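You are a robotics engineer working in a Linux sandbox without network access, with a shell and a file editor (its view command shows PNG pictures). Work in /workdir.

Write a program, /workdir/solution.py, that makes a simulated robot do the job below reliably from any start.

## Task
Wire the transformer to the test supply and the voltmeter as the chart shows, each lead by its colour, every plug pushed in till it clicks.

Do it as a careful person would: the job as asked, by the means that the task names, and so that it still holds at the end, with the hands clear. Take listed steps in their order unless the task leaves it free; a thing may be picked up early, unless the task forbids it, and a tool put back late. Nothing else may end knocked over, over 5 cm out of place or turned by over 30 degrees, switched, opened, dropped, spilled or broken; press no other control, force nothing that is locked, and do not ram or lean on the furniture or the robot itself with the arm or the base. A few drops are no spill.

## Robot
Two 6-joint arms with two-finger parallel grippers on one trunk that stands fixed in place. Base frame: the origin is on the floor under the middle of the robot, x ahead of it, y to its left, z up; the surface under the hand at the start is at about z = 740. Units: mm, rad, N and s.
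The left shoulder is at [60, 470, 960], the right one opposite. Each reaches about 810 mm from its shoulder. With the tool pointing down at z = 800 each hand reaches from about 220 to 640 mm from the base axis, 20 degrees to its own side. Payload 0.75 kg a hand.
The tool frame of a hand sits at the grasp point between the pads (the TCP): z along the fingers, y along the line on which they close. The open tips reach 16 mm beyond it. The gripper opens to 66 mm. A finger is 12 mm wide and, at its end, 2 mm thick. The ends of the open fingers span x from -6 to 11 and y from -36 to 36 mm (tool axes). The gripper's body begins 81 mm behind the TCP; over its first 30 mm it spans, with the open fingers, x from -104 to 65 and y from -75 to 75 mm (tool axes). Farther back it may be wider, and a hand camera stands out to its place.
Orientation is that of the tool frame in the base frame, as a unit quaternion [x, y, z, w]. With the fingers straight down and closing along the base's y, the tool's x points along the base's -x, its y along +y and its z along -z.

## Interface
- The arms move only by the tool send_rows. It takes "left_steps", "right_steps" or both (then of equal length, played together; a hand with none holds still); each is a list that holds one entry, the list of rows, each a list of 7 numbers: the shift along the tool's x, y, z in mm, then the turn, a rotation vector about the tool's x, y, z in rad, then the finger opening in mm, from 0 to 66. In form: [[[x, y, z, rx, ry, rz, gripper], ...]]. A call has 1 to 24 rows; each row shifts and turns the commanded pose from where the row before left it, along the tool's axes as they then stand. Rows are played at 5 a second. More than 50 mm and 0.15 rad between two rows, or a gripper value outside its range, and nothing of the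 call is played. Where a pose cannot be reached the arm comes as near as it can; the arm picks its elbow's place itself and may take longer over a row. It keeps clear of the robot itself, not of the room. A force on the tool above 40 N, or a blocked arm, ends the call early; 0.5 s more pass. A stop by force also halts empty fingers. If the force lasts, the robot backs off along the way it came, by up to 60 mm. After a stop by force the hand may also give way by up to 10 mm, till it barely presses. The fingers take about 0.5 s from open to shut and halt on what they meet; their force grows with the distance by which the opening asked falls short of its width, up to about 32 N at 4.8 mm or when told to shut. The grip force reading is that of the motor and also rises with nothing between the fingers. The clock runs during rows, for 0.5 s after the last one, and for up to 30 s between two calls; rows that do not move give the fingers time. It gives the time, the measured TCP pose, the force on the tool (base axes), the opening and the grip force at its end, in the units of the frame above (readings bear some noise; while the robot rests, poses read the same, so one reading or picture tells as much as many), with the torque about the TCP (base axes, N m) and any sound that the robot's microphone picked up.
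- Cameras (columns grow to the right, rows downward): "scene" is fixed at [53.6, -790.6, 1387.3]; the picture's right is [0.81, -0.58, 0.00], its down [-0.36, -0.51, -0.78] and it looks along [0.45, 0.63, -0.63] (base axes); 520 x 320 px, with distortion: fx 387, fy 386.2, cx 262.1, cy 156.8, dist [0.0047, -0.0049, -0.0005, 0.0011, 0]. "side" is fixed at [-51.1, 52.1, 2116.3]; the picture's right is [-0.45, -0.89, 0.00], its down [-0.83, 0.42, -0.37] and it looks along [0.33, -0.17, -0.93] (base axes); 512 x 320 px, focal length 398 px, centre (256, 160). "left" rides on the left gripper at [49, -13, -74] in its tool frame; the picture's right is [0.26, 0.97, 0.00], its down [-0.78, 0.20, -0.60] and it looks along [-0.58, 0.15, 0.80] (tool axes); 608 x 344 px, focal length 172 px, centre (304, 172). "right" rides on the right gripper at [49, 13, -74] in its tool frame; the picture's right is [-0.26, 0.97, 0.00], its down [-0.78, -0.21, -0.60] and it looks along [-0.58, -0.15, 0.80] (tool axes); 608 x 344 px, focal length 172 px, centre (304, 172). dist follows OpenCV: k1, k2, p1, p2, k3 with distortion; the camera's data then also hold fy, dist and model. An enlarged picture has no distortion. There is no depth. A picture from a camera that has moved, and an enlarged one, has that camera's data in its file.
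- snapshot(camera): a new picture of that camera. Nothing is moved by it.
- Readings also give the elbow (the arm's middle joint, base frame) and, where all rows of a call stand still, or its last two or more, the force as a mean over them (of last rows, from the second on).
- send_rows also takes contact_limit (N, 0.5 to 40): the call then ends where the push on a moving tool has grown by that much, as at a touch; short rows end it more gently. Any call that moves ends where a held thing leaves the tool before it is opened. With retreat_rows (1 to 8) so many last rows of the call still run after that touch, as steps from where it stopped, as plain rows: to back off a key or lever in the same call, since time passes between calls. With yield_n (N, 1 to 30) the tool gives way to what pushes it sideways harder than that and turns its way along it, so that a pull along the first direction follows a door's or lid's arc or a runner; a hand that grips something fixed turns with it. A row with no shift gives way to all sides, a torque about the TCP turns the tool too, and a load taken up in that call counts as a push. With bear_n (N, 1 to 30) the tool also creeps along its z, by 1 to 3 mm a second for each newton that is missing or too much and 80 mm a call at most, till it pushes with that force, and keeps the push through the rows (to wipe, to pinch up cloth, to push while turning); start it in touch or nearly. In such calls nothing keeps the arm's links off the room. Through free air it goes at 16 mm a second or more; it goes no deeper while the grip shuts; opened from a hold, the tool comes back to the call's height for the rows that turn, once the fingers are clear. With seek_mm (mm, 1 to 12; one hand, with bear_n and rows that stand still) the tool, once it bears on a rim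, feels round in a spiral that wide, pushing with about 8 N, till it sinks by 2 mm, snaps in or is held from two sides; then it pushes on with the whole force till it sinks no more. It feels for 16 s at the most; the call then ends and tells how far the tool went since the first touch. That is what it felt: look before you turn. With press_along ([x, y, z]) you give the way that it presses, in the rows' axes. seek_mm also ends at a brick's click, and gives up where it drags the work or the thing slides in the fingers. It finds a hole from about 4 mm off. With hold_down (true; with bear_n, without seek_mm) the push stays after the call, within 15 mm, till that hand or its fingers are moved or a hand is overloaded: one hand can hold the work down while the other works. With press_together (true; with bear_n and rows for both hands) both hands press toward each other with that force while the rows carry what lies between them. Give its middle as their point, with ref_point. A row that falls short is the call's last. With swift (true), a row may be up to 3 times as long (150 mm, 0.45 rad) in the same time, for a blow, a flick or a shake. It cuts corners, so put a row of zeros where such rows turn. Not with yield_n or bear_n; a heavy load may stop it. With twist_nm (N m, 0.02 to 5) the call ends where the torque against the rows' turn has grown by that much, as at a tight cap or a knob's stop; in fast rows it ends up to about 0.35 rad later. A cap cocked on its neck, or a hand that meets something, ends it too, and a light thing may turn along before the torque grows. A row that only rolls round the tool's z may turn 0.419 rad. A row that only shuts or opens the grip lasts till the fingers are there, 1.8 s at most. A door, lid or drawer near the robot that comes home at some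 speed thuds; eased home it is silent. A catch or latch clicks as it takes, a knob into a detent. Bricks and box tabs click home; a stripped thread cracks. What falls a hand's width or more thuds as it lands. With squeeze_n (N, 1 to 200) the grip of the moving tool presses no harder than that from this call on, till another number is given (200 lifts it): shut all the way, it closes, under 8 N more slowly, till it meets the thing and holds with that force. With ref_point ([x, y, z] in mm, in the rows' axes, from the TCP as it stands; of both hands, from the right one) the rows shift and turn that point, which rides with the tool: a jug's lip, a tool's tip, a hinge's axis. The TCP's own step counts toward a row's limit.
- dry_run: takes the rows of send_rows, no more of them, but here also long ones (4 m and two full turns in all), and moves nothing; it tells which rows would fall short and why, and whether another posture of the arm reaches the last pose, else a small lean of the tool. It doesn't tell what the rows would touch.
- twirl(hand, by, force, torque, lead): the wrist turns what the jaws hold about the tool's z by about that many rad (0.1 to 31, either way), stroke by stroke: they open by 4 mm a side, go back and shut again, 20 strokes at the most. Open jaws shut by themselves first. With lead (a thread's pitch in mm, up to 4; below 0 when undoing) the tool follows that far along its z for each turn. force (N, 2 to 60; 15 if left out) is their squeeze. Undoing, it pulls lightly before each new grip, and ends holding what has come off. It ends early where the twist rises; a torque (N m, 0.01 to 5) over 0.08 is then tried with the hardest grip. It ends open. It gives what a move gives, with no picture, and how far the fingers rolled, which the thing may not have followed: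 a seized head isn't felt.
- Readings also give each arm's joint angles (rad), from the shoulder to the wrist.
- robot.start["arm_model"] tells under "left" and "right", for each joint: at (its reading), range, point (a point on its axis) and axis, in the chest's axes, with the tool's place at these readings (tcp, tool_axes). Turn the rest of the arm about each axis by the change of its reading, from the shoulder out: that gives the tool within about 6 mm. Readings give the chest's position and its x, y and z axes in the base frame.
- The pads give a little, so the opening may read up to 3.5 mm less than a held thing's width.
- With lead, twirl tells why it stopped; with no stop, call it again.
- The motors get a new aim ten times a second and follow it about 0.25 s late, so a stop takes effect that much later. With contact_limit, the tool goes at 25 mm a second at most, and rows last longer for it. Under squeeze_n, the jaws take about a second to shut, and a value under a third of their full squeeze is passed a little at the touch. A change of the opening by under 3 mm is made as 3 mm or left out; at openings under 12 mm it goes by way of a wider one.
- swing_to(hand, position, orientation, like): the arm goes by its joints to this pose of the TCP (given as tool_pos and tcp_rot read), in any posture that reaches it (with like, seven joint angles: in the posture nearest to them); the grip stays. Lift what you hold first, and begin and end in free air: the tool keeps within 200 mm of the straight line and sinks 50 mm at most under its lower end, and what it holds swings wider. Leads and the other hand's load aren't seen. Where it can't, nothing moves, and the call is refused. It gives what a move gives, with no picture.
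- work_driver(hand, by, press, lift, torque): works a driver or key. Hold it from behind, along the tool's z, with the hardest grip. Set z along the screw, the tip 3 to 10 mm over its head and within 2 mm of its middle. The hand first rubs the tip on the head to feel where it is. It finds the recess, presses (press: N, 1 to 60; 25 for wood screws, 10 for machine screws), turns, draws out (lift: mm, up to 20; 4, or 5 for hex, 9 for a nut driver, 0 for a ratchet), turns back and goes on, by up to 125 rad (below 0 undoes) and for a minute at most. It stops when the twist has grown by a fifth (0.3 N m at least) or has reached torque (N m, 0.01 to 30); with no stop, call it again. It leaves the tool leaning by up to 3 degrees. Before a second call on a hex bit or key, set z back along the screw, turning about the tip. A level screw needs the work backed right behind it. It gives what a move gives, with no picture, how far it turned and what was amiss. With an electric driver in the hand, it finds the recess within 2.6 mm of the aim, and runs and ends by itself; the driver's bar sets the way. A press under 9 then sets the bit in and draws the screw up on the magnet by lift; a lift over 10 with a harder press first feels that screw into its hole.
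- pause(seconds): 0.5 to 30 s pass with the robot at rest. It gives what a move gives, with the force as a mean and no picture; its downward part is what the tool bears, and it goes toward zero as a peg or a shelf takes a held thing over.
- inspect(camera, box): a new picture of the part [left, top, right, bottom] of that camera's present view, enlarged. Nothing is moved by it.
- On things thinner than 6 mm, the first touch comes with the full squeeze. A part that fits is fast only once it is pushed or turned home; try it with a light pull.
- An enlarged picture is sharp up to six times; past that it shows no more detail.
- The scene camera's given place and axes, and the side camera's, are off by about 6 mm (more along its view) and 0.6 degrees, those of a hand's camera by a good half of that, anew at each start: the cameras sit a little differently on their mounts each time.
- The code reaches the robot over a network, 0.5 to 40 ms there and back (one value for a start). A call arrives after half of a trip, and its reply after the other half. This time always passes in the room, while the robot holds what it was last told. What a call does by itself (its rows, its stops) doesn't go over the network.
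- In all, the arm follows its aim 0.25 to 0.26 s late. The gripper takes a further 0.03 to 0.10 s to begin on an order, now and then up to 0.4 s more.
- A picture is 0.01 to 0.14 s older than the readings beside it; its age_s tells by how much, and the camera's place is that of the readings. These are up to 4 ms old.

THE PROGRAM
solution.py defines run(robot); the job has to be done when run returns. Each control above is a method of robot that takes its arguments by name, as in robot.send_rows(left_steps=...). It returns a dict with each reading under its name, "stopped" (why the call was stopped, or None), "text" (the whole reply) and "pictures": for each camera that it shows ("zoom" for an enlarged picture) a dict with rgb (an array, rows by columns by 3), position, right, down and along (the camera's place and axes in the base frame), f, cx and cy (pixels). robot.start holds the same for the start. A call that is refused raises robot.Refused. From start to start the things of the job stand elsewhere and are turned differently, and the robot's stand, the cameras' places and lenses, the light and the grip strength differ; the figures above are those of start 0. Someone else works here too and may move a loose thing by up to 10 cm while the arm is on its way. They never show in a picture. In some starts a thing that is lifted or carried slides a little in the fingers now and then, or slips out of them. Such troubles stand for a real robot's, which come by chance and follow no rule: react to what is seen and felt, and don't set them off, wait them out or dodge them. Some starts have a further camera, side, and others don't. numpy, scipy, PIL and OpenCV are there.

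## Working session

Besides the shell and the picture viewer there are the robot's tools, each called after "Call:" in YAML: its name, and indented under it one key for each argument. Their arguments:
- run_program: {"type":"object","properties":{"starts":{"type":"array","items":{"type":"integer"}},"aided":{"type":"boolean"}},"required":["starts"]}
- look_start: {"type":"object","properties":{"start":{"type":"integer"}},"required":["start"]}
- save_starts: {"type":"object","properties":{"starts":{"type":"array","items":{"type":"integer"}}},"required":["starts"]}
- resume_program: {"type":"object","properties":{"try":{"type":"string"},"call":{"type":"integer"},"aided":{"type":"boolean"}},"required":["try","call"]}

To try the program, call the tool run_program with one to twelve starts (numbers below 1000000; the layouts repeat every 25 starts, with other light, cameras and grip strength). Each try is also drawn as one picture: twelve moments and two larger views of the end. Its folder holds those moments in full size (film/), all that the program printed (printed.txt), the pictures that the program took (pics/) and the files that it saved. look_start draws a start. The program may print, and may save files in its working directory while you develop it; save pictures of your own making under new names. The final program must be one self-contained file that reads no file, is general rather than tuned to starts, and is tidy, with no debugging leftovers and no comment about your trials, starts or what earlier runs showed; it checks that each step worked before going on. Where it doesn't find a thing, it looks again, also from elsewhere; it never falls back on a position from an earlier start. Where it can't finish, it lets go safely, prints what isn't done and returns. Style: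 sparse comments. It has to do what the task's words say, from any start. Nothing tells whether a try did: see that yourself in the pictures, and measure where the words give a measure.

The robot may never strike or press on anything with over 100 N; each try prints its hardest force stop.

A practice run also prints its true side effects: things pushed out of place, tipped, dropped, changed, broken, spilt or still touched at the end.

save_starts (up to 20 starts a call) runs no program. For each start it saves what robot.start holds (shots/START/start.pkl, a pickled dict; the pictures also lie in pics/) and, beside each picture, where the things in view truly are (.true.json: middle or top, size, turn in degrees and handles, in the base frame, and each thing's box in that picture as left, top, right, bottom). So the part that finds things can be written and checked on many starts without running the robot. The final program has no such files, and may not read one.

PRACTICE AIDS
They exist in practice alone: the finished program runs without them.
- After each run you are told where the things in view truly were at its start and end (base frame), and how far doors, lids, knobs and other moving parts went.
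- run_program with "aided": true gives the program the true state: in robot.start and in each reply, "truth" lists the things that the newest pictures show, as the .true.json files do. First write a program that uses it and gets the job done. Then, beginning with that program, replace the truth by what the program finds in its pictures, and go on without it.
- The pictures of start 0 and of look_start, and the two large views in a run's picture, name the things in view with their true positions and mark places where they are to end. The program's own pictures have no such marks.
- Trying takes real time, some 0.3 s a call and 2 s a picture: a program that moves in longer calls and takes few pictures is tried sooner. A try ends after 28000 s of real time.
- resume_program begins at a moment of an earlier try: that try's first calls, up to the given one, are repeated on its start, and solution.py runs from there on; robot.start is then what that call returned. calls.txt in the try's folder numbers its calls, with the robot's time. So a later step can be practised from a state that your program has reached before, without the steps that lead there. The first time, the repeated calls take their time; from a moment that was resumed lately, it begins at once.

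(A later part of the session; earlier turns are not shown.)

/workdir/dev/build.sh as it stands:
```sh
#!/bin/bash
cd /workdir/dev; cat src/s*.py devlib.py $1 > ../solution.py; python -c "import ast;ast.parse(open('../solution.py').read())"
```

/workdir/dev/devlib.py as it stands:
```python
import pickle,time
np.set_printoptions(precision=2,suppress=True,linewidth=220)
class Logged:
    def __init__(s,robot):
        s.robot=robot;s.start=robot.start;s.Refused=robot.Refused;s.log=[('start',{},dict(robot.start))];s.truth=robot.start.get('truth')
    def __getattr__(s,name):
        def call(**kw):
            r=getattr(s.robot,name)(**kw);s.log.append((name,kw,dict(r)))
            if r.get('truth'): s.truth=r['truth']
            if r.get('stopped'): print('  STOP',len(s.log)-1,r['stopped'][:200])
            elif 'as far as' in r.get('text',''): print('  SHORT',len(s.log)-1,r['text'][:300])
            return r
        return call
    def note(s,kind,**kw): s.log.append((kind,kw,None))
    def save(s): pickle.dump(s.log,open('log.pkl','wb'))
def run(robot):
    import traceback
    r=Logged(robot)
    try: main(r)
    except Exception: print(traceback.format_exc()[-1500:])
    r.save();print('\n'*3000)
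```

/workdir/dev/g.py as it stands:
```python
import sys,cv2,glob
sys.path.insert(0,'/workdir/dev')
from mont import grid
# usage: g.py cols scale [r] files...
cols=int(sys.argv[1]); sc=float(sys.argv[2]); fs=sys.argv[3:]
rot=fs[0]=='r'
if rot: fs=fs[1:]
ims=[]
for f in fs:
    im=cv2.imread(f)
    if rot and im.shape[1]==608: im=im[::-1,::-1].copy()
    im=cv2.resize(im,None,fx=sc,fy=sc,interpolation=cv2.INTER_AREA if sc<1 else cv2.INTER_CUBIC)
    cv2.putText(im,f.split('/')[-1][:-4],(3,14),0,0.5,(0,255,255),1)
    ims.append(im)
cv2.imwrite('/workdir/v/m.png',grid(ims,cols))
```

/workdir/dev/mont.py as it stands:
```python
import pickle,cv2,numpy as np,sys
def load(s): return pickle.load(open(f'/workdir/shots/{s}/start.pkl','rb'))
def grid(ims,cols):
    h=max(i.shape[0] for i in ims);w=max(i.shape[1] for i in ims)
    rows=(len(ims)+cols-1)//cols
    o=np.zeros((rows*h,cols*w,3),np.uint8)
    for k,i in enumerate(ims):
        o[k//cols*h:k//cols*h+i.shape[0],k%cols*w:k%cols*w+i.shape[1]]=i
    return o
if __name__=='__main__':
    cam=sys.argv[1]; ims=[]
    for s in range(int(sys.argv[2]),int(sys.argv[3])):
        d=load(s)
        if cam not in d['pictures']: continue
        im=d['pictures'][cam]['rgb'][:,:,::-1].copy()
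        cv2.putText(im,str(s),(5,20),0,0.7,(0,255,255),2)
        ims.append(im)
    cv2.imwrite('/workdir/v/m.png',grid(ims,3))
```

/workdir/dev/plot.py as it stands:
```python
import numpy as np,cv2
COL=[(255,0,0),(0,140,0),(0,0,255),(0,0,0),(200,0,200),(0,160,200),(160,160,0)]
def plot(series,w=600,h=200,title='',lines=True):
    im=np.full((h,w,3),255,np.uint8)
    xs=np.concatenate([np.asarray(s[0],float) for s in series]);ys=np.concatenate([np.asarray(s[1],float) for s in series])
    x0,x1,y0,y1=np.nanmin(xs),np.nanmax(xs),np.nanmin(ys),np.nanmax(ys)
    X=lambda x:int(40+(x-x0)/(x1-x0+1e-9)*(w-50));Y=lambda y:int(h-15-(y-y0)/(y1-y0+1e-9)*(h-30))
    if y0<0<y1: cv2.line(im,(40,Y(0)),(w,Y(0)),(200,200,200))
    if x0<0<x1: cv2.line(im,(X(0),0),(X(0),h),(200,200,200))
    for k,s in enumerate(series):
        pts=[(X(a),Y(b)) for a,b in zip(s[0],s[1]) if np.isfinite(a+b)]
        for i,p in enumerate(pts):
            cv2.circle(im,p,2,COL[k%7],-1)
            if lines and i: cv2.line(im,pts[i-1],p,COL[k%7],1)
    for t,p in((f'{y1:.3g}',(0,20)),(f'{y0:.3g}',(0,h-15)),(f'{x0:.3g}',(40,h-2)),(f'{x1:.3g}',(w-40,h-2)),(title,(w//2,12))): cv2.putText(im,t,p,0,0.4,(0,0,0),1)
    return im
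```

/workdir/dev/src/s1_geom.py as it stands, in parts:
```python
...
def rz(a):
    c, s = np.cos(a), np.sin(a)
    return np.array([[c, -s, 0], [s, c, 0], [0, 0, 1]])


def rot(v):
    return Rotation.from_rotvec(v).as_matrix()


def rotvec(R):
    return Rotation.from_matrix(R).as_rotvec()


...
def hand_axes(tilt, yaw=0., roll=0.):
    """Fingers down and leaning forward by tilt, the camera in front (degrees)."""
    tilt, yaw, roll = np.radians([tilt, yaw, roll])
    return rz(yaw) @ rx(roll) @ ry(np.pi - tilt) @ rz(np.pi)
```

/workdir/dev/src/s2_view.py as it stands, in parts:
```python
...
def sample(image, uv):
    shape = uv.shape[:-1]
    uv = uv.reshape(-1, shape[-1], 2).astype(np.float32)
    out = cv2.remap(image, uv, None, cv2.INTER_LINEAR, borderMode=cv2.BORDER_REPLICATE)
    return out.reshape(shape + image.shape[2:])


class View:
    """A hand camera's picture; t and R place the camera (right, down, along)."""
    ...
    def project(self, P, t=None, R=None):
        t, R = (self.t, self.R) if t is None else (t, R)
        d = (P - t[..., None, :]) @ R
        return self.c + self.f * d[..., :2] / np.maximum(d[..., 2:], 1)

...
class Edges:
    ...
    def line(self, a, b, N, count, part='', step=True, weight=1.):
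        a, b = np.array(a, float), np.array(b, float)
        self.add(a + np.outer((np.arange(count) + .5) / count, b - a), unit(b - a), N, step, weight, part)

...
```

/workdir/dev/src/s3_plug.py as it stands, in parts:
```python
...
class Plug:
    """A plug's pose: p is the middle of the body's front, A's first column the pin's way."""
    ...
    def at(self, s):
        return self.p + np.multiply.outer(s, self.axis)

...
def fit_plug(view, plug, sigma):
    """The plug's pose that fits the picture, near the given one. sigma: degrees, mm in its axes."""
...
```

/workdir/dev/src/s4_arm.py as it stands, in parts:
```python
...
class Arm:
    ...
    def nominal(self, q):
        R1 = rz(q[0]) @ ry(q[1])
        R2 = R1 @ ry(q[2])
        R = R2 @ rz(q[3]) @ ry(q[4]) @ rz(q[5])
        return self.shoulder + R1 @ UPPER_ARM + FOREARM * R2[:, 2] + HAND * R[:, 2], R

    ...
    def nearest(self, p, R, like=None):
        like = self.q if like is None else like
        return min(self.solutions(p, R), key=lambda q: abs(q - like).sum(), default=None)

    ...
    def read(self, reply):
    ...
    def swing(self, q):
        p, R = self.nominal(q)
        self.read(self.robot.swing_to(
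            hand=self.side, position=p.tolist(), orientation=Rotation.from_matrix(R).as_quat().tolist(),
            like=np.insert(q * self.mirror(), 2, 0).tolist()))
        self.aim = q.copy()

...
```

```bash
cd /workdir; for s in 3 0; do grep -v '^$' runs/008_start$s/printed.txt | cut -c1-250; done
```

```text
3.0 [-0.47 -0.55  2.33  0.22  1.11  2.43]
6.2 [ 0.47 -0.55  2.33 -0.23  1.11 -2.42]
 travel True [-1.24  0.11  1.84  0.86  1.08  1.51] err [  5.  12.   8.   1. -10.  -0.] [ 1.41  0.8  -7.39] 9.9
0 False (np.int64(574), np.int64(786), np.float64(0.3936513166914698)) innov [0. 0. 0.] [0. 0. 0.]
0 True (np.int64(742), np.int64(753), np.float64(0.3936513166914698)) innov [ -9.31 -56.11   0.64] [ 3.74 -1.5  -2.64]
 travel True [-1.03  0.07  2.17  1.37  0.34  1.17] err [ -4.  11.  -0. -17.   8.  14.] [-1.09  0.73 -5.61] 14.2
1 True (np.int64(649), np.int64(759), np.float64(0.020462967097525753)) innov [-1.27  0.89 -0.24] [ 0.21 -0.44  0.11]
1 True (np.int64(596), np.int64(603), np.float64(0.010226311837803507)) innov [ 0.98 -0.04 -0.19] [ 0.08  0.15 -0.02]
 travel True [-1.03  0.14  2.21  1.07  1.06  1.2 ] err [-1.  6. -2. -9. -2.  9.] [-1.17 -0.51 -2.55] 17.1
2 False (np.int64(164), np.int64(564), np.float64(0.01198783768191599)) innov [0. 0. 0.] [0. 0. 0.]
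2 False (np.int64(98), np.int64(420), np.float64(0.01198783768191599)) innov [0. 0. 0.] [0. 0. 0.]
 travel True [-0.97  0.32  2.01  1.06  0.69  0.83] err [-0. 10.  6.  2. -2. -1.] [-1.71  2.01 -6.2 ] 19.3
3 True (np.int64(453), np.int64(502), np.float64(0.012272160196863925)) innov [ 0.27 -1.07 -0.68] [-0.05 -0.28  0.07]
3 True (np.int64(410), np.int64(410), np.float64(0.01060140829886524)) innov [ 1.12 -0.58  0.46] [-0.08  0.19  0.1 ]
 travel True [-0.77  0.35  2.07  1.01  0.61  1.52] err [-2.  3.  4. -6.  2. -7.] [-2.47  0.94 -2.49] 21.5
4 True (np.int64(425), np.int64(425), np.float64(0.011986229005134345)) innov [ 0.99 -0.71  0.83] [ 0.2  -0.04  0.01]
4 True (np.int64(268), np.int64(268), np.float64(0.011216584014028504)) innov [0.67 0.29 0.49] [ 0.07 -0.   -0.05]
 travel True [-0.76  0.4   2.03  1.24  0.08  1.15] err [ -1.   8.   8.  28.   4. -26.] [-2.6   2.74 -6.32] 23.7
5 True (np.int64(502), np.int64(565), np.float64(0.011840275304921962)) innov [-0.32  0.01 -0.05] [ 0.14 -0.03 -0.05]
5 True (np.int64(356), np.int64(356), np.float64(0.011267186077143478)) innov [0.28 0.01 0.15] [ 0.03  0.11 -0.04]
  SHORT 27 time: 25.9
left_tool_pos: [324.4, 203.4, 850.5]
left_tcp_rot: [0.907, 0.013, 0.419, -0.048]
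left_force: [3.4, -4.5, 1.4]
left_moment: [-0.16, 0.31, -0.1]
left_finger_gap: 66.1
left_grasp_force: 0.0
left_joint angles: [1.196, 0.291, 0.0, 2.269, -1.312, 0.874, -0.866]
left_elbow: [112.9, 337.0, 1230.0
 travel False [-1.25  0.3   2.28  1.34  0.96  0.85] err [ 51.  -3. -11. -26. -87.  19.] [ 7.11  0.04 -9.23] 25.9
Traceback (most recent call last):
  File "solution.py", line 809, in run
    try: main(r)
         ~~~~^^^
  File "solution.py", line 830, in main
    trav(a,q)
    ~~~~^^^^^
  File "solution.py", line 819, in trav
    if abs(e).max()>.15 or not ok: arm.swing(q);print('  swing',((arm.q-q)*1000).round(),arm.reply['time'])
                                   ~~~~~~~~~^^^
  File "solution.py", line 681, in swing
    self.read(self.robot.swing_to(
              ~~~~~~~~~~~~~~~~~~~^
  File "solution.py", line 798, in call
    r=getattr(s.robot,name)(**kw);s.log.append((name,kw,dict(r)))
Refused: it found no way there; nothing moved
3.2 [-0.47 -0.55  2.33  0.23  1.11  2.43]
6.1 [ 0.47 -0.55  2.33 -0.23  1.11 -2.42]
 travel True [-1.24  0.11  1.84  0.86  1.08  1.51] err [  1.  12.  -2. -12.  -2.  11.] [-0.9  -0.89 -5.8 ] 9.8
0 False (np.int64(562), np.int64(786), np.float64(0.3931065586529386)) innov [0. 0. 0.] [0. 0. 0.]
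0 True (np.int64(579), np.int64(599), np.float64(0.3931065586529386)) innov [ -3.68 103.4    1.93] [ 0.48 -0.73  1.01]
 travel True [-1.22  0.46  1.59  1.01  0.55  1.54] err [  1.  15.  -1. -10.   5.  11.] [ 0.08  1.35 -9.17] 14.6
1 True (np.int64(664), np.int64(757), np.float64(0.019425655290525264)) innov [-2.94  0.39 -2.55] [ 0.42  0.37 -0.3 ]
1 True (np.int64(576), np.int64(584), np.float64(0.010341481300474768)) innov [ 0.05 -0.16 -0.09] [ 0.01 -0.01 -0.13]
 travel True [-1.22  0.5   1.62  0.91  1.3   1.41] err [-0. 13.  0. -2. -6. -1.] [-0.5  -0.21 -6.4 ] 17.4
2 True (np.int64(514), np.int64(542), np.float64(0.011355249388756358)) innov [-0.36 -0.44  0.78] [-0.07 -0.09  0.09]
2 True (np.int64(404), np.int64(404), np.float64(0.009882525513761222)) innov [ 0.3  -0.45  0.55] [0.12 0.14 0.16]
 travel True [-1.15  0.67  1.37  0.83  0.96  1.1 ] err [ 1. 15.  4. -0.  2.  2.] [-0.61  3.   -9.2 ] 19.6
3 True (np.int64(517), np.int64(592), np.float64(0.010765644404276832)) innov [-0.74 -0.48 -0.2 ] [ 0.02 -0.22 -0.07]
3 True (np.int64(415), np.int64(415), np.float64(0.010223813115460278)) innov [ 0.28 -0.56  0.23] [-0.    0.05  0.  ]
 travel True [-1.01  0.64  1.55  0.77  0.88  1.71] err [-2. 24. -5. -2.  3. -1.] [ -1.88   1.15 -10.89] 21.8
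4 True (np.int64(384), np.int64(384), np.float64(0.011836831512180353)) innov [-0.07 -0.46 -0.17] [0.11 0.14 0.02]
4 True (np.int64(238), np.int64(238), np.float64(0.01112144413371194)) innov [-0.18  0.05 -0.23] [-0.    0.07 -0.05]
 travel True [-0.99  0.68  1.49  0.65  0.36  1.67] err [ 1. 16. -0. 11.  9. -9.] [ 0.17  3.95 -9.84] 24.0
5 True (np.int64(502), np.int64(568), np.float64(0.011759767610067038)) innov [-0.48 -0.06 -0.12] [ 0.18 -0.12 -0.12]
5 True (np.int64(358), np.int64(358), np.float64(0.011390550338747564)) innov [ 0.01 -0.33  0.12] [-0.07  0.05 -0.19]
  SHORT 27 time: 26.2
left_tool_pos: [325.5, 43.1, 844.9]
left_tcp_rot: [0.907, -0.04, 0.415, -0.06]
left_force: [4.5, -12.9, 0.1]
left_moment: [-0.3, 1.0, -0.15]
left_finger_gap: 65.9
left_grasp_force: 0.1
left_joint angles: [1.318, 0.635, 0.0, 1.63, -1.059, 1.04, -1.262]
left_elbow: [116.9, 251.1, 1166.0]
le
 travel False [-1.36  0.62  1.65  1.1   1.12  1.22] err [ 45.  12. -22. -46. -75.  42.] [ 12.39  -3.13 -12.1 ] 26.2
  STOP 28 stopped (left hand): the arm was blocked (hand on the robot's body); the commanded pose is now the measured one
  swing [ 45.  10. -19. -44. -73.  37.] 26.9
6 True (np.int64(621), np.int64(637), np.float64(0.009218542609438546)) innov [ 0.14 -0.47  0.1 ] [-0.04  0.02  0.08]
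6 True (np.int64(454), np.int64(454), np.float64(0.009134694066297933)) innov [ 0.26 -0.27 -0.04] [-0.04  0.    0.06]
cal [-0.58  0.1   0.4   1.64  1.34 -1.75] [7.81 1.83 0.52] [-0.04  0.    0.05] [ 2.97 -0.47 -0.37] [ 1.35 -0.15 -1.59]
 travel True [-0.98  0.54  1.85  0.79  0.43  1.79] err [  40.   54.  -59. -192.  -43.  189.] [  7.86  -7.23 -16.2 ] 28.9
  swing [  6.  42.  -4. -12.  -9.  12.] 29.8
 travel True [-1.1   0.66  1.62  0.68  0.57  1.82] err [-2. 11.  8.  1. -5. -4.] [-3.08  2.68 -7.86] 31.6
 travel True [-0.87  0.45  2.04  0.8   0.71  1.11] err [ 0. 14.  4.  1.  2. -3.] [-2.43  3.65 -5.81] 34.5
 travel True [-0.9   0.6   1.74  0.69  0.82  1.26] err [ 3. 12.  5. -6. -2.  3.] [-2.33  3.51 -7.01] 36.3
 travel True [-0.47 -0.57  2.33  0.23  1.11  2.43] err [-1. -3.  5.  1.  1. -4.] [-1.39  0.63 -1.07] 42.0
 travel True [ 1.24  0.11  1.84 -0.86  1.08 -1.51] err [-4. 19. -4. 13. -1. -6.] [ 0.1  0.7 -8.1] 45.7
0 True (np.int64(608), np.int64(786), np.float64(0.39747101857409795)) innov [-15.77 118.62   7.52] [-2.52 -4.18  5.18]
0 True (np.int64(754), np.int64(764), np.float64(0.011047040187376907)) innov [0.93 0.76 0.6 ] [-0.05 -0.06  0.09]
 travel True [ 0.91 -0.05  2.33 -1.47  0.28 -1.1 ] err [  4.  13.  -2.  29.   5. -21.] [-1.    0.02 -5.61] 48.1
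1 True (np.int64(672), np.int64(754), np.float64(0.024355856031254744)) innov [ 1.16  1.56 -0.33] [-0.08 -0.45  0.05]
1 True (np.int64(583), np.int64(589), np.float64(0.010344409088661424)) innov [-0.13  0.23 -0.7 ] [0.02 0.05 0.11]
 travel True [ 0.9   0.02  2.38 -1.09  1.   -1.22] err [ 1. 14. -0.  5. -2.  2.] [-1.05 -0.2  -4.65] 51.0
2 True (np.int64(477), np.int64(488), np.float64(0.010744810718263557)) innov [-0.49  0.02 -0.33] [-0.   -0.04  0.13]
2 True (np.int64(394), np.int64(394), np.float64(0.009545285382061579)) innov [-0.09  0.08  0.19] [-0.05  0.02  0.06]
 travel True [ 0.85  0.21  2.19 -1.12  0.62 -0.79] err [  0.  16.  -3.  14.  -0. -13.] [-1.4  -0.73 -6.63] 53.2
3 True (np.int64(459), np.int64(503), np.float64(0.010366103055956439)) innov [-0.29  0.03 -0.42] [-0.07 -0.01  0.06]
3 True (np.int64(391), np.int64(392), np.float64(0.010035668527092336)) innov [-0.22  0.27 -0.15] [-0.09  0.01  0.05]
 travel True [ 0.61  0.27  2.22 -1.09  0.52 -1.5 ] err [ 7.  4. -1.  9.  4.  7.] [-2.02  1.35 -1.79] 55.4
4 True (np.int64(339), np.int64(339), np.float64(0.011273758313874659)) innov [-0.44 -0.34 -0.37] [-0.12 -0.09  0.08]
4 True (np.int64(269), np.int64(269), np.float64(0.010856528353849327)) innov [-0.14 -0.35 -0.32] [-0.13 -0.06  0.15]
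 travel True [ 0.61  0.32  2.17  0.16 -0.04 -2.6 ] err [  -3.   20.    1. -232.    6.  227.] [ -3.24  -2.09 -10.14] 58.1
  swing [  -3.   20.    1. -167.    5.  166.] 58.8
5 True (np.int64(516), np.int64(582), np.float64(0.012739697558916274)) innov [-0.24 -0.12 -0.34] [-0.18  0.2   0.19]
5 True (np.int64(320), np.int64(320), np.float64(0.011634032496046576)) innov [ 0.2  -0.18  0.15] [-0.05  0.15 -0.01]
  SHORT 72 time: 62.0
left_tool_pos: [286.6, 402.3, 997.6]
left_tcp_rot: [0.981, 0.088, 0.171, -0.015]
left_force: [4.1, -2.2, -0.9]
left_moment: [0.04, 0.01, 0.0]
left_finger_gap: 65.9
left_grasp_force: 0.1
left_joint angles: [0.461, -0.585, 0.0, 2.347, -0.229, 1.108, -2.428]
left_elbow: [-44.1, 521.0, 1243.0
 travel False [ 1.15  0.19  2.48 -1.41  0.92 -0.76] err [-41.   1. -40.  74. -56. -95.] [ 5.22  1.75 -5.52] 62.0
Traceback (most recent call last):
  File "solution.py", line 809, in run
    try: main(r)
         ~~~~^^^
  File "solution.py", line 830, in main
    trav(a,q)
    ~~~~^^^^^
  File "solution.py", line 819, in trav
    if abs(e).max()>.15 or not ok: arm.swing(q);print('  swing',((arm.q-q)*1000).round(),arm.reply['time'])
                                   ~~~~~~~~~^^^
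  File "solution.py", line 681, in swing
    self.read(self.robot.swing_to(
              ~~~~~~~~~~~~~~~~~~~^
  File "solution.py", line 798, in call
    r=getattr(s.robot,name)(**kw);s.log.append((name,kw,dict(r)))
Refused: it found no way there; nothing moved
```

```bash
cd /workdir; python - <<'E'
import pickle
for s,ks in((3,[27]),(0,[27,28,72])):
    L=pickle.load(open(f'runs/008_start{s}/log.pkl','rb'))
    for k in ks: print(s,k,[l for l in L[k][2]['text'].split('\n') if not l.startswith(('left_','right_','chest','truth'))],L[k][2]['left_elbow'],L[k][2]['right_elbow'])
E
cat runs/008_start0/calls.txt | sed -n 18,26p | cut -c1-200
```

```text
3 27 ['time: 25.9', "left hand out of reach, approached as far as the arm can: row 8 (row 8: the arm would meet the robot's body; short by 6.0 mm and 0.035 rad)", "left joints allow a turn about the tool's z of: [0.0, 0.0]"] [112.9, 337.0, 1230.0] [-37.1, -518.9, 1246.0]
0 27 ['time: 26.2', "left hand out of reach, approached as far as the arm can: row 8 (row 8: the arm would meet the robot's body; short by 8.0 mm and 0.035 rad)", "left joints allow a turn about the tool's z of: [1.745, -4.189]"] [116.9, 251.1, 1166.0] [-37.0, -518.9, 1246.1]
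0 28 ['time: 26.9', 'stops so far: 1', "stopped (left hand): the arm was blocked (hand on the robot's body); the commanded pose is now the measured one"] [116.1, 251.0, 1166.0] [-37.0, -518.9, 1246.1]
0 72 ['time: 62.0', "right hand out of reach, approached as far as the arm can: row 13 (row 13: the arm would meet the robot's body; short by 4.0 mm and 0.052 rad)", "right joints allow a turn about the tool's z of: [0.0, -2.094]", 'stops so far: 1'] [-44.1, 521.0, 1243.0] [112.1, -367.0, 1243.2]
18 24.0 s send_rows
19 24.0 s snapshot
20 24.1 s inspect
21 26.2 s send_rows
22 26.9 s swing_to
23 26.9 s snapshot
24 26.9 s inspect
25 28.9 s send_rows
26 29.8 s swing_to
```

View /workdir/runs/008_start0/film.png

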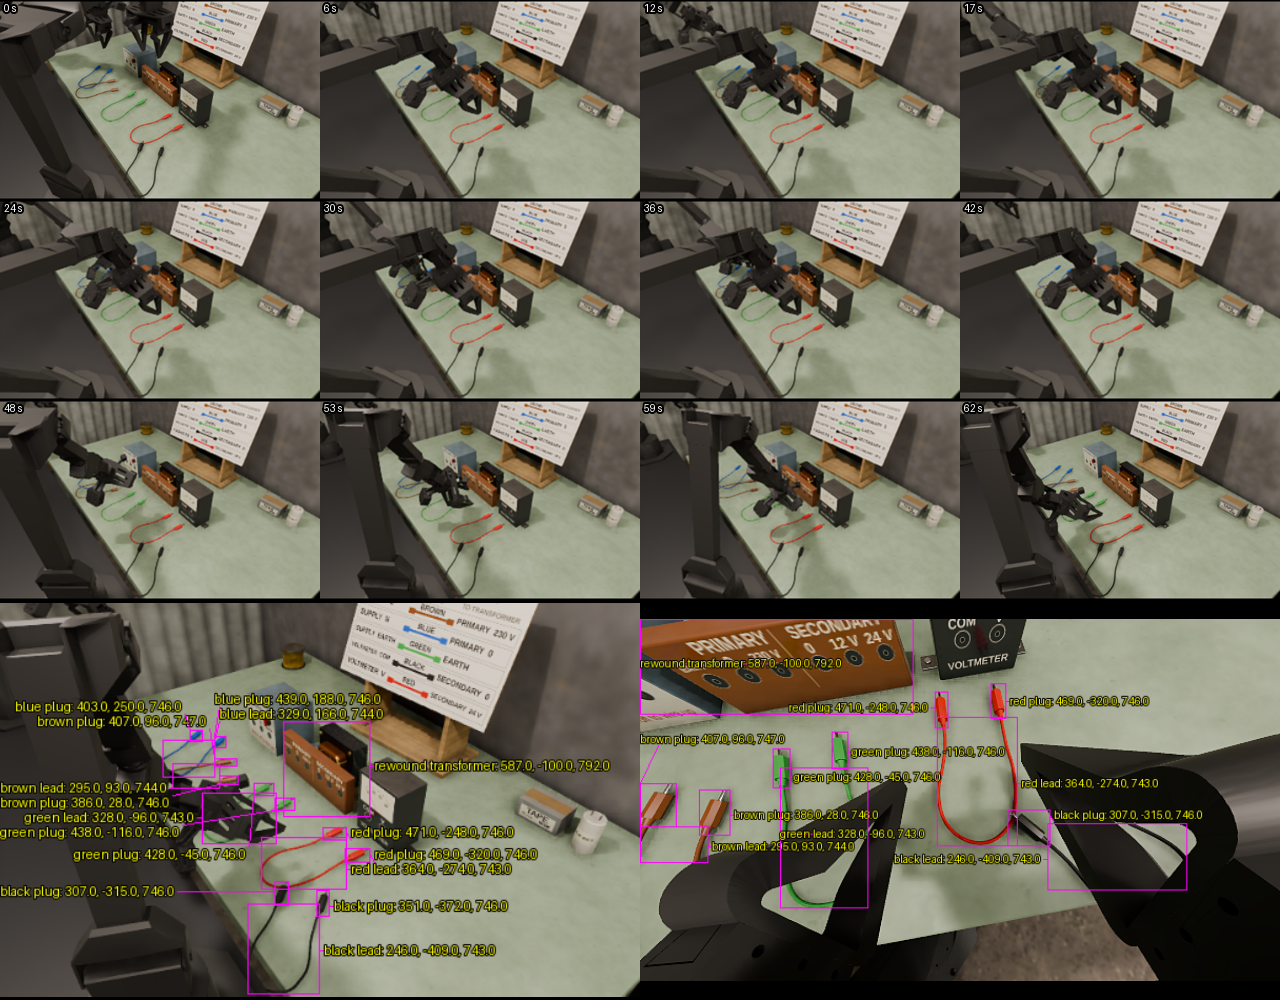

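```bash
cd /workdir; python dev/g.py 2 1.3 shots/0/pics/*side.png shots/3/pics/*side.png shots/1/pics/*scene.png shots/3/pics/*scene.png; ls shots/0/pics
cat > dev/exp5.py <<'E'
def main(robot):
    a=Arm(robot,'left');a.cal[6:9]=0
    Arm(robot,'right').swing(np.array([.47,-.55,2.33,-.23,1.11,-2.42]))
    def test(p,R):
        p0,R0=a.nominal(a.aim)
        r=robot.dry_run(left_steps=[[[*map(float,R0.T@(p-p0)),*map(float,rotvec(R0.T@R)),66.]]])
        return r['text']
    a.swing(np.array([-1.03,.14,2.21,1.07,1.06,1.2]))
    print(test(np.array([250,150,860.]),hand_axes(55)))
    print(test(np.array([400,150,860.]),hand_axes(35)))
    for tilt,yaw,roll in((0,0,0),(30,0,0),(45,0,0),(60,0,0),(30,40,0),(30,-30,0)):
      for z in(755,850,1000):
        o=[]
        for y in(0,100,200,300,400):
            lo,hi=120,440
            for k in range(6):
                m=(lo+hi)/2;t=test(np.array([m,y,z]),hand_axes(tilt,yaw,roll))
                if 'meet' in t: lo=m;why=t.split('meet')[1][:22]
                else: hi=m
            o.append((y,hi,why if lo>120 else ''))
        print(tilt,yaw,z,o)
E
dev/build.sh exp5.py
```

```text
000_left.json
000_left.png
000_left.true.json
000_right.json
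000_right.png
000_right.true.json
000_scene.json
000_scene.png
000_scene.true.json
000_side.json
000_side.png
000_side.true.json
```

View /workdir/v/m.png

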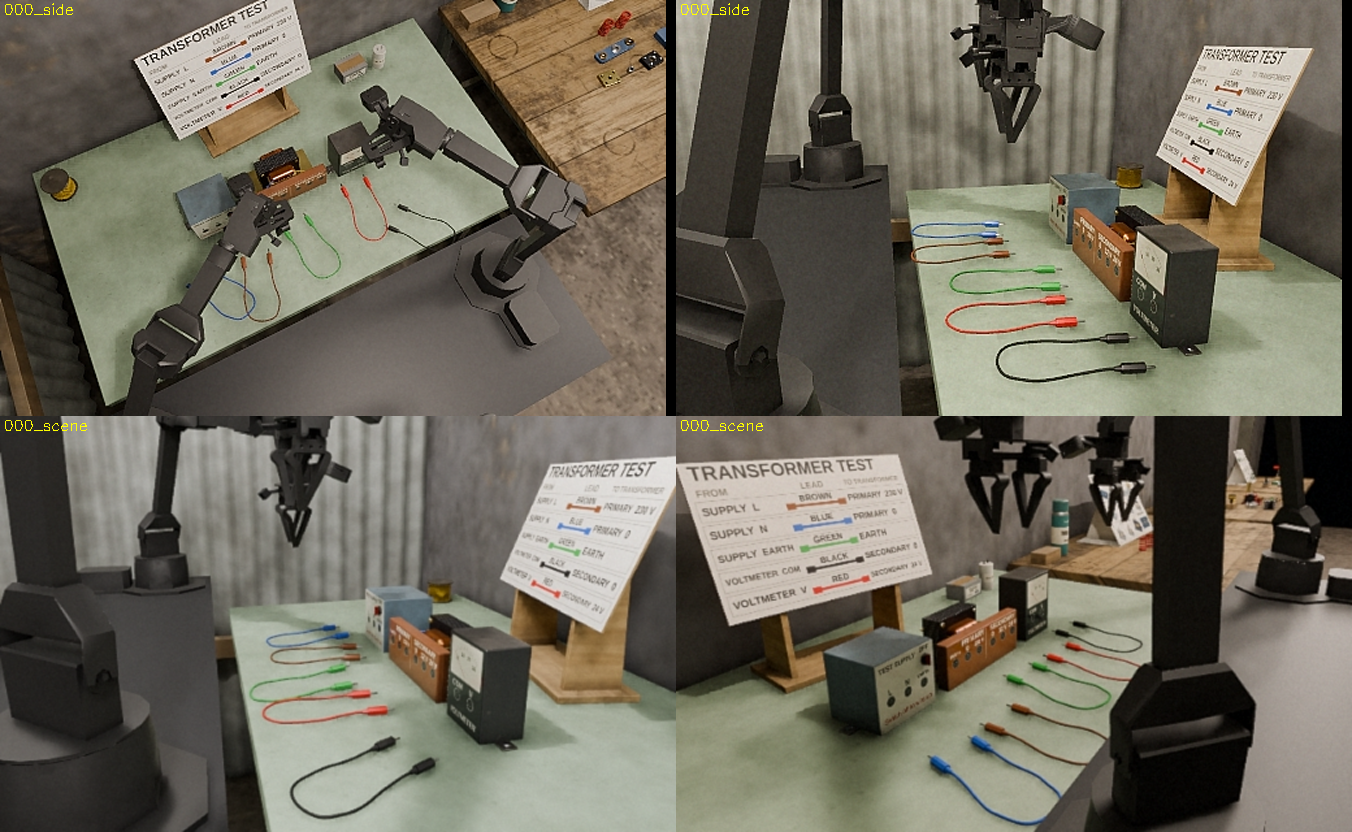

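Call:
run_program:
  starts: [3]
  aided: true

```text
start 3: the program ran to its end; ended at 9 s after 544 calls; force stops 0; side effects: none; picture: runs/009_start3/film.png
truly, at the start (base frame, mm): brown lead middle [275.0, 200.0, 743.0]; brown plug middle [382.0, 232.0, 746.0], turned -92.0 degrees; brown plug middle [380.0, 160.0, 746.0], turned -92.0 degrees; blue lead middle [285.0, 336.0, 743.0]; blue plug middle [397.0, 344.0, 746.0], turned -105.0 degrees; blue plug middle [379.0, 274.0, 746.0], turned -105.0 degrees; green lead middle [332.0, 55.0, 743.0]; green plug middle [443.0, 72.0, 746.0], turned -100.0 degrees; green plug middle [431.0, 2.0, 746.0], turned -100.0 degrees; black lead middle [362.0, -200.0, 743.0]; black plug middle [472.0, -178.0, 746.0], turned -97.0 degrees; black plug middle [462.0, -249.0, 746.0], turned -97.0 degrees; red lead middle [315.0, -75.0, 743.0]; red plug middle [423.0, -48.0, 746.0], turned -95.0 degrees; red plug middle [418.0, -120.0, 746.0], turned -95.0 degrees; rewound transformer middle [587.0, 50.0, 792.0], turned -90.0 degrees
truly, at the end (base frame, mm): brown lead middle [275.0, 200.0, 743.0]; brown plug middle [382.0, 232.0, 746.0], turned -92.0 degrees; brown plug middle [380.0, 160.0, 746.0], turned -92.0 degrees; blue lead middle [285.0, 336.0, 743.0]; blue plug middle [397.0, 344.0, 746.0], turned -105.0 degrees; blue plug middle [379.0, 274.0, 746.0], turned -105.0 degrees; green lead middle [332.0, 55.0, 743.0]; green plug middle [443.0, 72.0, 746.0], turned -100.0 degrees; green plug middle [431.0, 2.0, 746.0], turned -100.0 degrees; black lead middle [362.0, -200.0, 743.0]; black plug middle [472.0, -178.0, 746.0], turned -97.0 degrees; black plug middle [462.0, -249.0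, 746.0], turned -97.0 degrees; red lead middle [315.0, -75.0, 743.0]; red plug middle [423.0, -48.0, 746.0], turned -95.0 degrees; red plug middle [418.0, -120.0, 746.0], turned -95.0 degrees; rewound transformer middle [587.0, 50.0, 792.0], turned -90.0 degrees
```

```bash
cd /workdir; grep -v '^$' runs/009_start3/printed.txt | cut -c1-330
```

```text
left hand would fall short: row 1 (row 1: the arm would meet the robot's body; short by 21.0 mm and 0.052 rad; no clear posture reaches the last pose from here; it does with the tool turned by [-0.105, 0.192, -0.157] rad about the base axes)
every row is in reach
0 0 755 [(0, 210.0, " the robot's body; sho"), (100, 210.0, " the robot's body; sho"), (200, 210.0, " the robot's body; sho"), (300, 210.0, " the robot's body; sho"), (400, 280.0, " the robot's body; sho")]
0 0 850 [(0, 185.0, " the robot's body; sho"), (100, 185.0, " the robot's body; sho"), (200, 185.0, " the robot's body; sho"), (300, 185.0, " the robot's body; sho"), (400, 200.0, " the robot's body; sho")]
0 0 1000 [(0, 125.0, ''), (100, 125.0, ''), (200, 125.0, ''), (300, 125.0, ''), (400, 125.0, '')]
30 0 755 [(0, 340.0, " the robot's body; sho"), (100, 340.0, " the robot's body; sho"), (200, 340.0, " the robot's body; sho"), (300, 340.0, " the robot's body; sho"), (400, 340.0, " the robot's body; sho")]
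30 0 850 [(0, 175.0, " the robot's body; sho"), (100, 175.0, " the robot's body; sho"), (200, 175.0, " the robot's body; sho"), (300, 175.0, " the robot's body; sho"), (400, 310.0, " the robot's body; sho")]
30 0 1000 [(0, 125.0, ''), (100, 125.0, ''), (200, 125.0, ''), (300, 125.0, ''), (400, 130.0, " the robot's body; sho")]
45 0 755 [(0, 345.0, " the robot's body; sho"), (100, 345.0, " the robot's body; sho"), (200, 340.0, " the robot's body; sho"), (300, 340.0, " the robot's body; sho"), (400, 345.0, " the robot's body; sho")]
45 0 850 [(0, 170.0, " the robot's body; sho"), (100, 170.0, " the robot's body; sho"), (200, 170.0, " the robot's body; sho"), (300, 170.0, " the robot's body; sho"), (400, 330.0, " the robot's body; sho")]
45 0 1000 [(0, 125.0, ''), (100, 125.0, ''), (200, 125.0, ''), (300, 125.0, ''), (400, 175.0, " the robot's body; sho")]
60 0 755 [(0, 375.0, " the robot's body; sho"), (100, 375.0, " the robot's body; sho"), (200, 360.0, " the robot's body; sho"), (300, 355.0, " the robot's body; sho"), (400, 360.0, " the robot's body; sho")]
60 0 850 [(0, 340.0, " the robot's body; sho"), (100, 340.0, " the robot's body; sho"), (200, 335.0, " the robot's body; sho"), (300, 335.0, " the robot's body; sho"), (400, 335.0, " the robot's body; sho")]
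60 0 1000 [(0, 125.0, ''), (100, 125.0, ''), (200, 125.0, ''), (300, 125.0, ''), (400, 210.0, " the robot's body; sho")]
30 40 755 [(0, 315.0, " the robot's body; sho"), (100, 315.0, " the robot's body; sho"), (200, 315.0, " the robot's body; sho"), (300, 315.0, " the robot's body; sho"), (400, 315.0, " the robot's body; sho")]
30 40 850 [(0, 200.0, " the robot's body; sho"), (100, 200.0, " the robot's body; sho"), (200, 195.0, " the robot's body; sho"), (300, 195.0, " the robot's body; sho"), (400, 235.0, " the robot's body; sho")]
30 40 1000 [(0, 125.0, ''), (100, 125.0, ''), (200, 125.0, ''), (300, 125.0, ''), (400, 125.0, '')]
30 -30 755 [(0, 335.0, " the robot's body; sho"), (100, 335.0, " the robot's body; sho"), (200, 330.0, " the robot's body; sho"), (300, 330.0, " the robot's body; sho"), (400, 330.0, " the robot's body; sho")]
30 -30 850 [(0, 195.0, " the robot's body; sho"), (100, 195.0, " the robot's body; sho"), (200, 195.0, " the robot's body; sho"), (300, 255.0, " the robot's body; sho"), (400, 300.0, " the robot's body; sho")]
30 -30 1000 [(0, 125.0, ''), (100, 125.0, ''), (200, 125.0, ''), (300, 125.0, ''), (400, 135.0, " the robot's body; sho")]
```

```bash
cd /workdir/dev; cat > off.py <<'E'
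import glob,pickle,sys,time
for f in sorted(glob.glob('/workdir/dev/src/s*.py')): exec(compile(open(f).read(),f,'exec'))
from mont import grid
from plot import plot
np.set_printoptions(precision=2,suppress=True,linewidth=220)
def load(run): return pickle.load(open(f'/workdir/runs/{run}/log.pkl','rb'))
class Fake:
    def __init__(s,L): s.start=L[0][2]
def lags(run):
    L=load(run);A={h:Arm(Fake(L),h) for h in('left','right')};cmd={h:None for h in A};out=[]
    for i,(n,kw,r) in enumerate(L):
        if n=='swing_to': h=kw['hand'];cmd[h]=(np.array(kw['position']),Rotation.from_quat(kw['orientation']).as_matrix());dq=None
        elif n=='send_rows':
            h='left' if 'left_steps' in kw else 'right'
            if cmd[h] is None: A[h].read(r);continue
            p,R=cmd[h];hist=[(p,R)]
            for row in kw[h+'_steps'][0]: p=p+R@row[:3];R=R@rot(np.array(row[3:6]));hist.append((p,R))
            cmd[h]=(p,R)
        else: continue
        a=A[h];a.cal[:]=0;q0=a.q.copy();a.read(r)
        if r['stopped'] or 'as far' in r['text']: cmd[h]=None;continue
        aim=a.nearest(*cmd[h])
        if aim is None: continue
        out.append((i,n,h,a.q.copy(),a.q-q0,aim-a.q,np.array(r[h+'_force'])))
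    return out
E
cat > b1.py <<'E'
exec(open('off.py').read())
for o in lags('008_start0')+lags('008_start3'): print(o[0],o[1][:5],o[2][0],o[3][:3],'dq',(o[4]*1000).round(),'lead',(o[5]*1000).round())
L=load('008_start0');ims=[]
for i,(n,kw,r) in enumerate(L):
    if n=='plug':
        v=View(L[i-1][2]['pictures']['zoom'],kw['t'],kw['R']);v.mask=kw['mask']
        t=time.time();pl=fit_plug(v,Plug(kw['colour'],kw['p'],kw['A']),[5,2,6,3,3,1]);d=pl.debug
        print(kw['colour'],pl.p-kw['p'],np.degrees(d['x'][:3]),pl.score,pl.fit,time.time()-t)
        im=cv2.resize(v.rgb[:,:,::-1].astype(np.uint8),None,fx=2,fy=2)
        for a,b,ok in zip(d['uv'],d['found'],d['ok']):
            cv2.circle(im,tuple(np.int32(a*2+1)),1,(0,255,255))
            if ok: cv2.circle(im,tuple(np.int32(b*2+1)),1,(255,0,255))
        c=np.int32(d['uv'].mean(0)*2);ims.append(cv2.getRectSubPix(im,(380,500),tuple(map(float,c))))
cv2.imwrite('../v/m.png',grid(ims,4))
E
python b1.py
```

```text
1 swing l [-0.47 -0.55  2.33] dq [  523. -1264.  1605.   228.  -610.  3417.] lead [  2. -19.   5.   2.  -7.  -0.]
2 swing r [ 0.47 -0.55  2.33] dq [  -22.  -516.   823.  -227.  -573. -2902.] lead [ -2. -17.   2.  -5.  -3. -10.]
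3 send_ l [-1.24  0.12  1.84] dq [-775.  671. -487.  622.  -37. -902.] lead [ -4.  -3. -10.  15.  -5. -13.]
7 send_ l [-1.22  0.47  1.58] dq [  20.  356. -258.  149. -518.   28.] lead [  2.  -6. -11.  13.  -9.  -9.]
11 send_ l [-1.22  0.52  1.62] dq [   7.   44.   37.  -97.  739. -144.] lead [  3.  -4. -12.  -1.  10.  -1.]
15 send_ l [-1.15  0.69  1.37] dq [  62.  172. -247.  -72. -332. -303.] lead [  2.  -6. -16.  -0.  -6.  -4.]
19 send_ l [-1.01  0.66  1.54] dq [144. -27. 166. -62. -79. 606.] lead [  4. -49.  11.   1.  -9.   3.]
23 send_ l [-0.99  0.7   1.49] dq [  17.   37.  -54. -106. -518.  -52.] lead [  3.  -7. -12. -10. -13.   7.]
33 swing l [-0.97  0.58  1.85] dq [ -33.  -12.   55.  180.   34. -177.] lead [ -6. -42.   4.  12.   9. -12.]
36 send_ l [-1.1   0.67  1.63] dq [-129.   84. -218.  -98.  145.   15.] lead [ -4.  -2. -20.  -4.   9.   6.]
39 send_ l [-0.87  0.47  2.04] dq [ 229. -204.  414.  123.  147. -706.] lead [ 3. -5.  2.  2.  7.  1.]
42 send_ l [-0.9   0.61  1.74] dq [ -24.  148. -303. -116.  110.  151.] lead [ -6.  -3. -17.   3.   9.  -1.]
45 send_ l [-0.93  0.43  1.77] dq [ -40. -184.   29.  -87.  153.  105.] lead [ -3. -41.   1.  -1.   7.   3.]
46 send_ l [-0.47 -0.58  2.34] dq [  467. -1005.   570.  -366.   133.  1057.] lead [  4. -22.   1.  -4.   6.   6.]
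47 send_ r [1.24 0.12 1.84] dq [ 772.  679. -492. -624.  -32.  896.] lead [  7. -10.  -8. -16.  -2.   8.]
51 send_ r [ 0.91 -0.04  2.33] dq [-331. -161.  486. -587. -794.  397.] lead [ -7. -38.   8. -32.  -9.  23.]
55 send_ r [0.9  0.04 2.38] dq [-12.  74.  55. 352. 711. -92.] lead [ -4.  -5. -12.  -2.   6.  -4.]
59 send_ r [0.85 0.23 2.19] dq [ -48.  189. -194.  -21. -376.  408.] lead [ -4.  -7.  -9. -17.  -4.  15.]
63 send_ r [0.62 0.28 2.22] dq [-233.   52.   33.   23.  -93. -686.] lead [-10. -11.   7.  -6.  -8.  -9.]
67 send_ r [0.6  0.34 2.17] dq [ -14.   66.  -49. 1006. -557. -881.] lead [   6.  -11.    5.  235.  -10. -229.]
68 swing r [0.6  0.34 2.17] dq [  0.  -0.   0.  65.  -1. -61.] lead [   3.  -20.   -1.  167.   -5. -166.]
1 swing l [-0.47 -0.55  2.33] dq [ 239. -673.  926.  223. -517. 3129.] lead [ -0. -19.   4.   7.  -6.  -0.]
2 swing r [ 0.47 -0.55  2.33] dq [ -450.  -908.  1138.  -226.  -493. -3344.] lead [ -3. -19.   2.  -3.  -5.  -2.]
3 send_ l [-1.24  0.12  1.85] dq [-773.  671. -478.  640.  -44. -912.] lead [ -8.  -3. -20.   2.   4.  -2.]
7 send_ l [-1.04  0.08  2.17] dq [ 200.  -35.  316.  486. -719. -329.] lead [  7.  -2.   6.  20. -12. -16.]
11 send_ l [-1.03  0.15  2.21] dq [  11.   65.   41. -288.  709.   27.] lead [  4.   3. -10.   6.   6.  -7.]
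15 send_ l [-0.97  0.33  2.01] dq [  54.  179. -194.    5. -371. -386.] lead [  4.  -1. -18.   1.  -2.  -1.]
19 send_ l [-0.77  0.35  2.08] dq [204.  27.  64. -61. -77. 688.] lead [ 5. -4.  2.  3. -4.  9.]
23 send_ l [-0.76  0.41  2.03] dq [   9.   52.  -44.  264. -527. -395.] lead [  4.   1. -20. -25.  -8.  24.]
brown [1.35 3.92 4.28] [ 3.37 -0.43 -0.18] 0.6643135373311018 0.8070175438596491 0.06588959693908691
brown [1.1  2.46 2.37] [3.88 0.65 0.64] 0.6740460190871915 0.7719298245614035 0.06348752975463867
blue [1.89 4.39 1.06] [ 5.85  0.45 -0.29] 0.96395504767795 0.543859649122807 0.06313514709472656
blue [0.89 3.76 2.24] [ 4.44 -0.3  -0.43] 0.9647575068606424 0.631578947368421 0.06464552879333496
```

View /workdir/v/m.png

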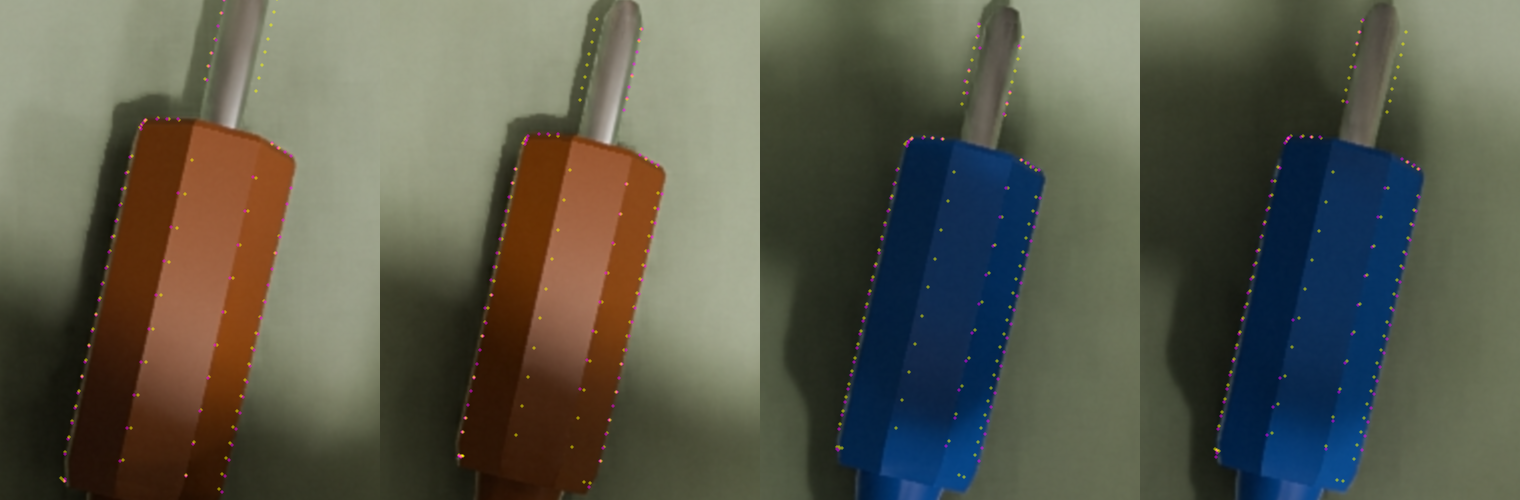

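```bash
cd /workdir/dev; cat > b2.py <<'E'
exec(open('off.py').read())
L=load('008_start0');ims=[]
for i,(n,kw,r) in enumerate(L):
    if n=='plug':
        v=View(L[i-1][2]['pictures']['zoom'],kw['t'],kw['R']);v.mask=kw['mask']
        pl=fit_plug(v,Plug(kw['colour'],kw['p'],kw['A']),[5,2,6,4,4,.01])
        c=pl.at(-14);c[2]=6.5;A=rz(np.radians(pl.yaw))
        print(A.T@(v.t-c))
        s,w=np.meshgrid(np.arange(40,-34,-.08),np.arange(12,-12,-.08),indexing='ij')
        im=sample(v.rgb,v.project(c+s[...,None]*A[:,0]+w[...,None]*A[:,1]))[:,:,::-1];im=(255*(im/255)**.7).astype(np.uint8)
        for k in range(-30,41,5): y=int((40-k)/.08);cv2.line(im,(0,y),(40,y),(0,0,255));cv2.putText(im,str(k),(2,y-2),0,.4,(0,0,255))
        for k in range(-10,11,2): x=int((12-k)/.08);cv2.line(im,(x,500),(x,510),(0,255,255))
        ims.append(im)
cv2.imwrite('../v/m.png',np.hstack(ims))
print([t for t in L[0][2]['truth'] if 'plug' in t['name'] or 'transf' in t['name']][-3:])
E
python b2.py
```

```text
[ -9.93  12.31 116.44]
[-11.72  12.05 127.39]
[-12.72  13.06 129.65]
[-11.09  13.15 128.36]
[{'name': 'red plug', 'centre': [471.0, -248.0, 746.0], 'size': [13.0, 13.0, 53.0], 'yaw': -92.0, 'tilt': 90, 'foot_top_z': [740.0, 753.0]}, {'name': 'red plug', 'centre': [469.0, -320.0, 746.0], 'size': [13.0, 13.0, 53.0], 'yaw': -92.0, 'tilt': 90, 'foot_top_z': [740.0, 753.0]}, {'name': 'rewound transformer', 'centre': [587.0, -100.0, 792.0], 'size': [232.0, 134.0, 104.0], 'yaw': -90.0, 'tilt': 0, 'foot_top_z': [740.0, 844.0]}]
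```

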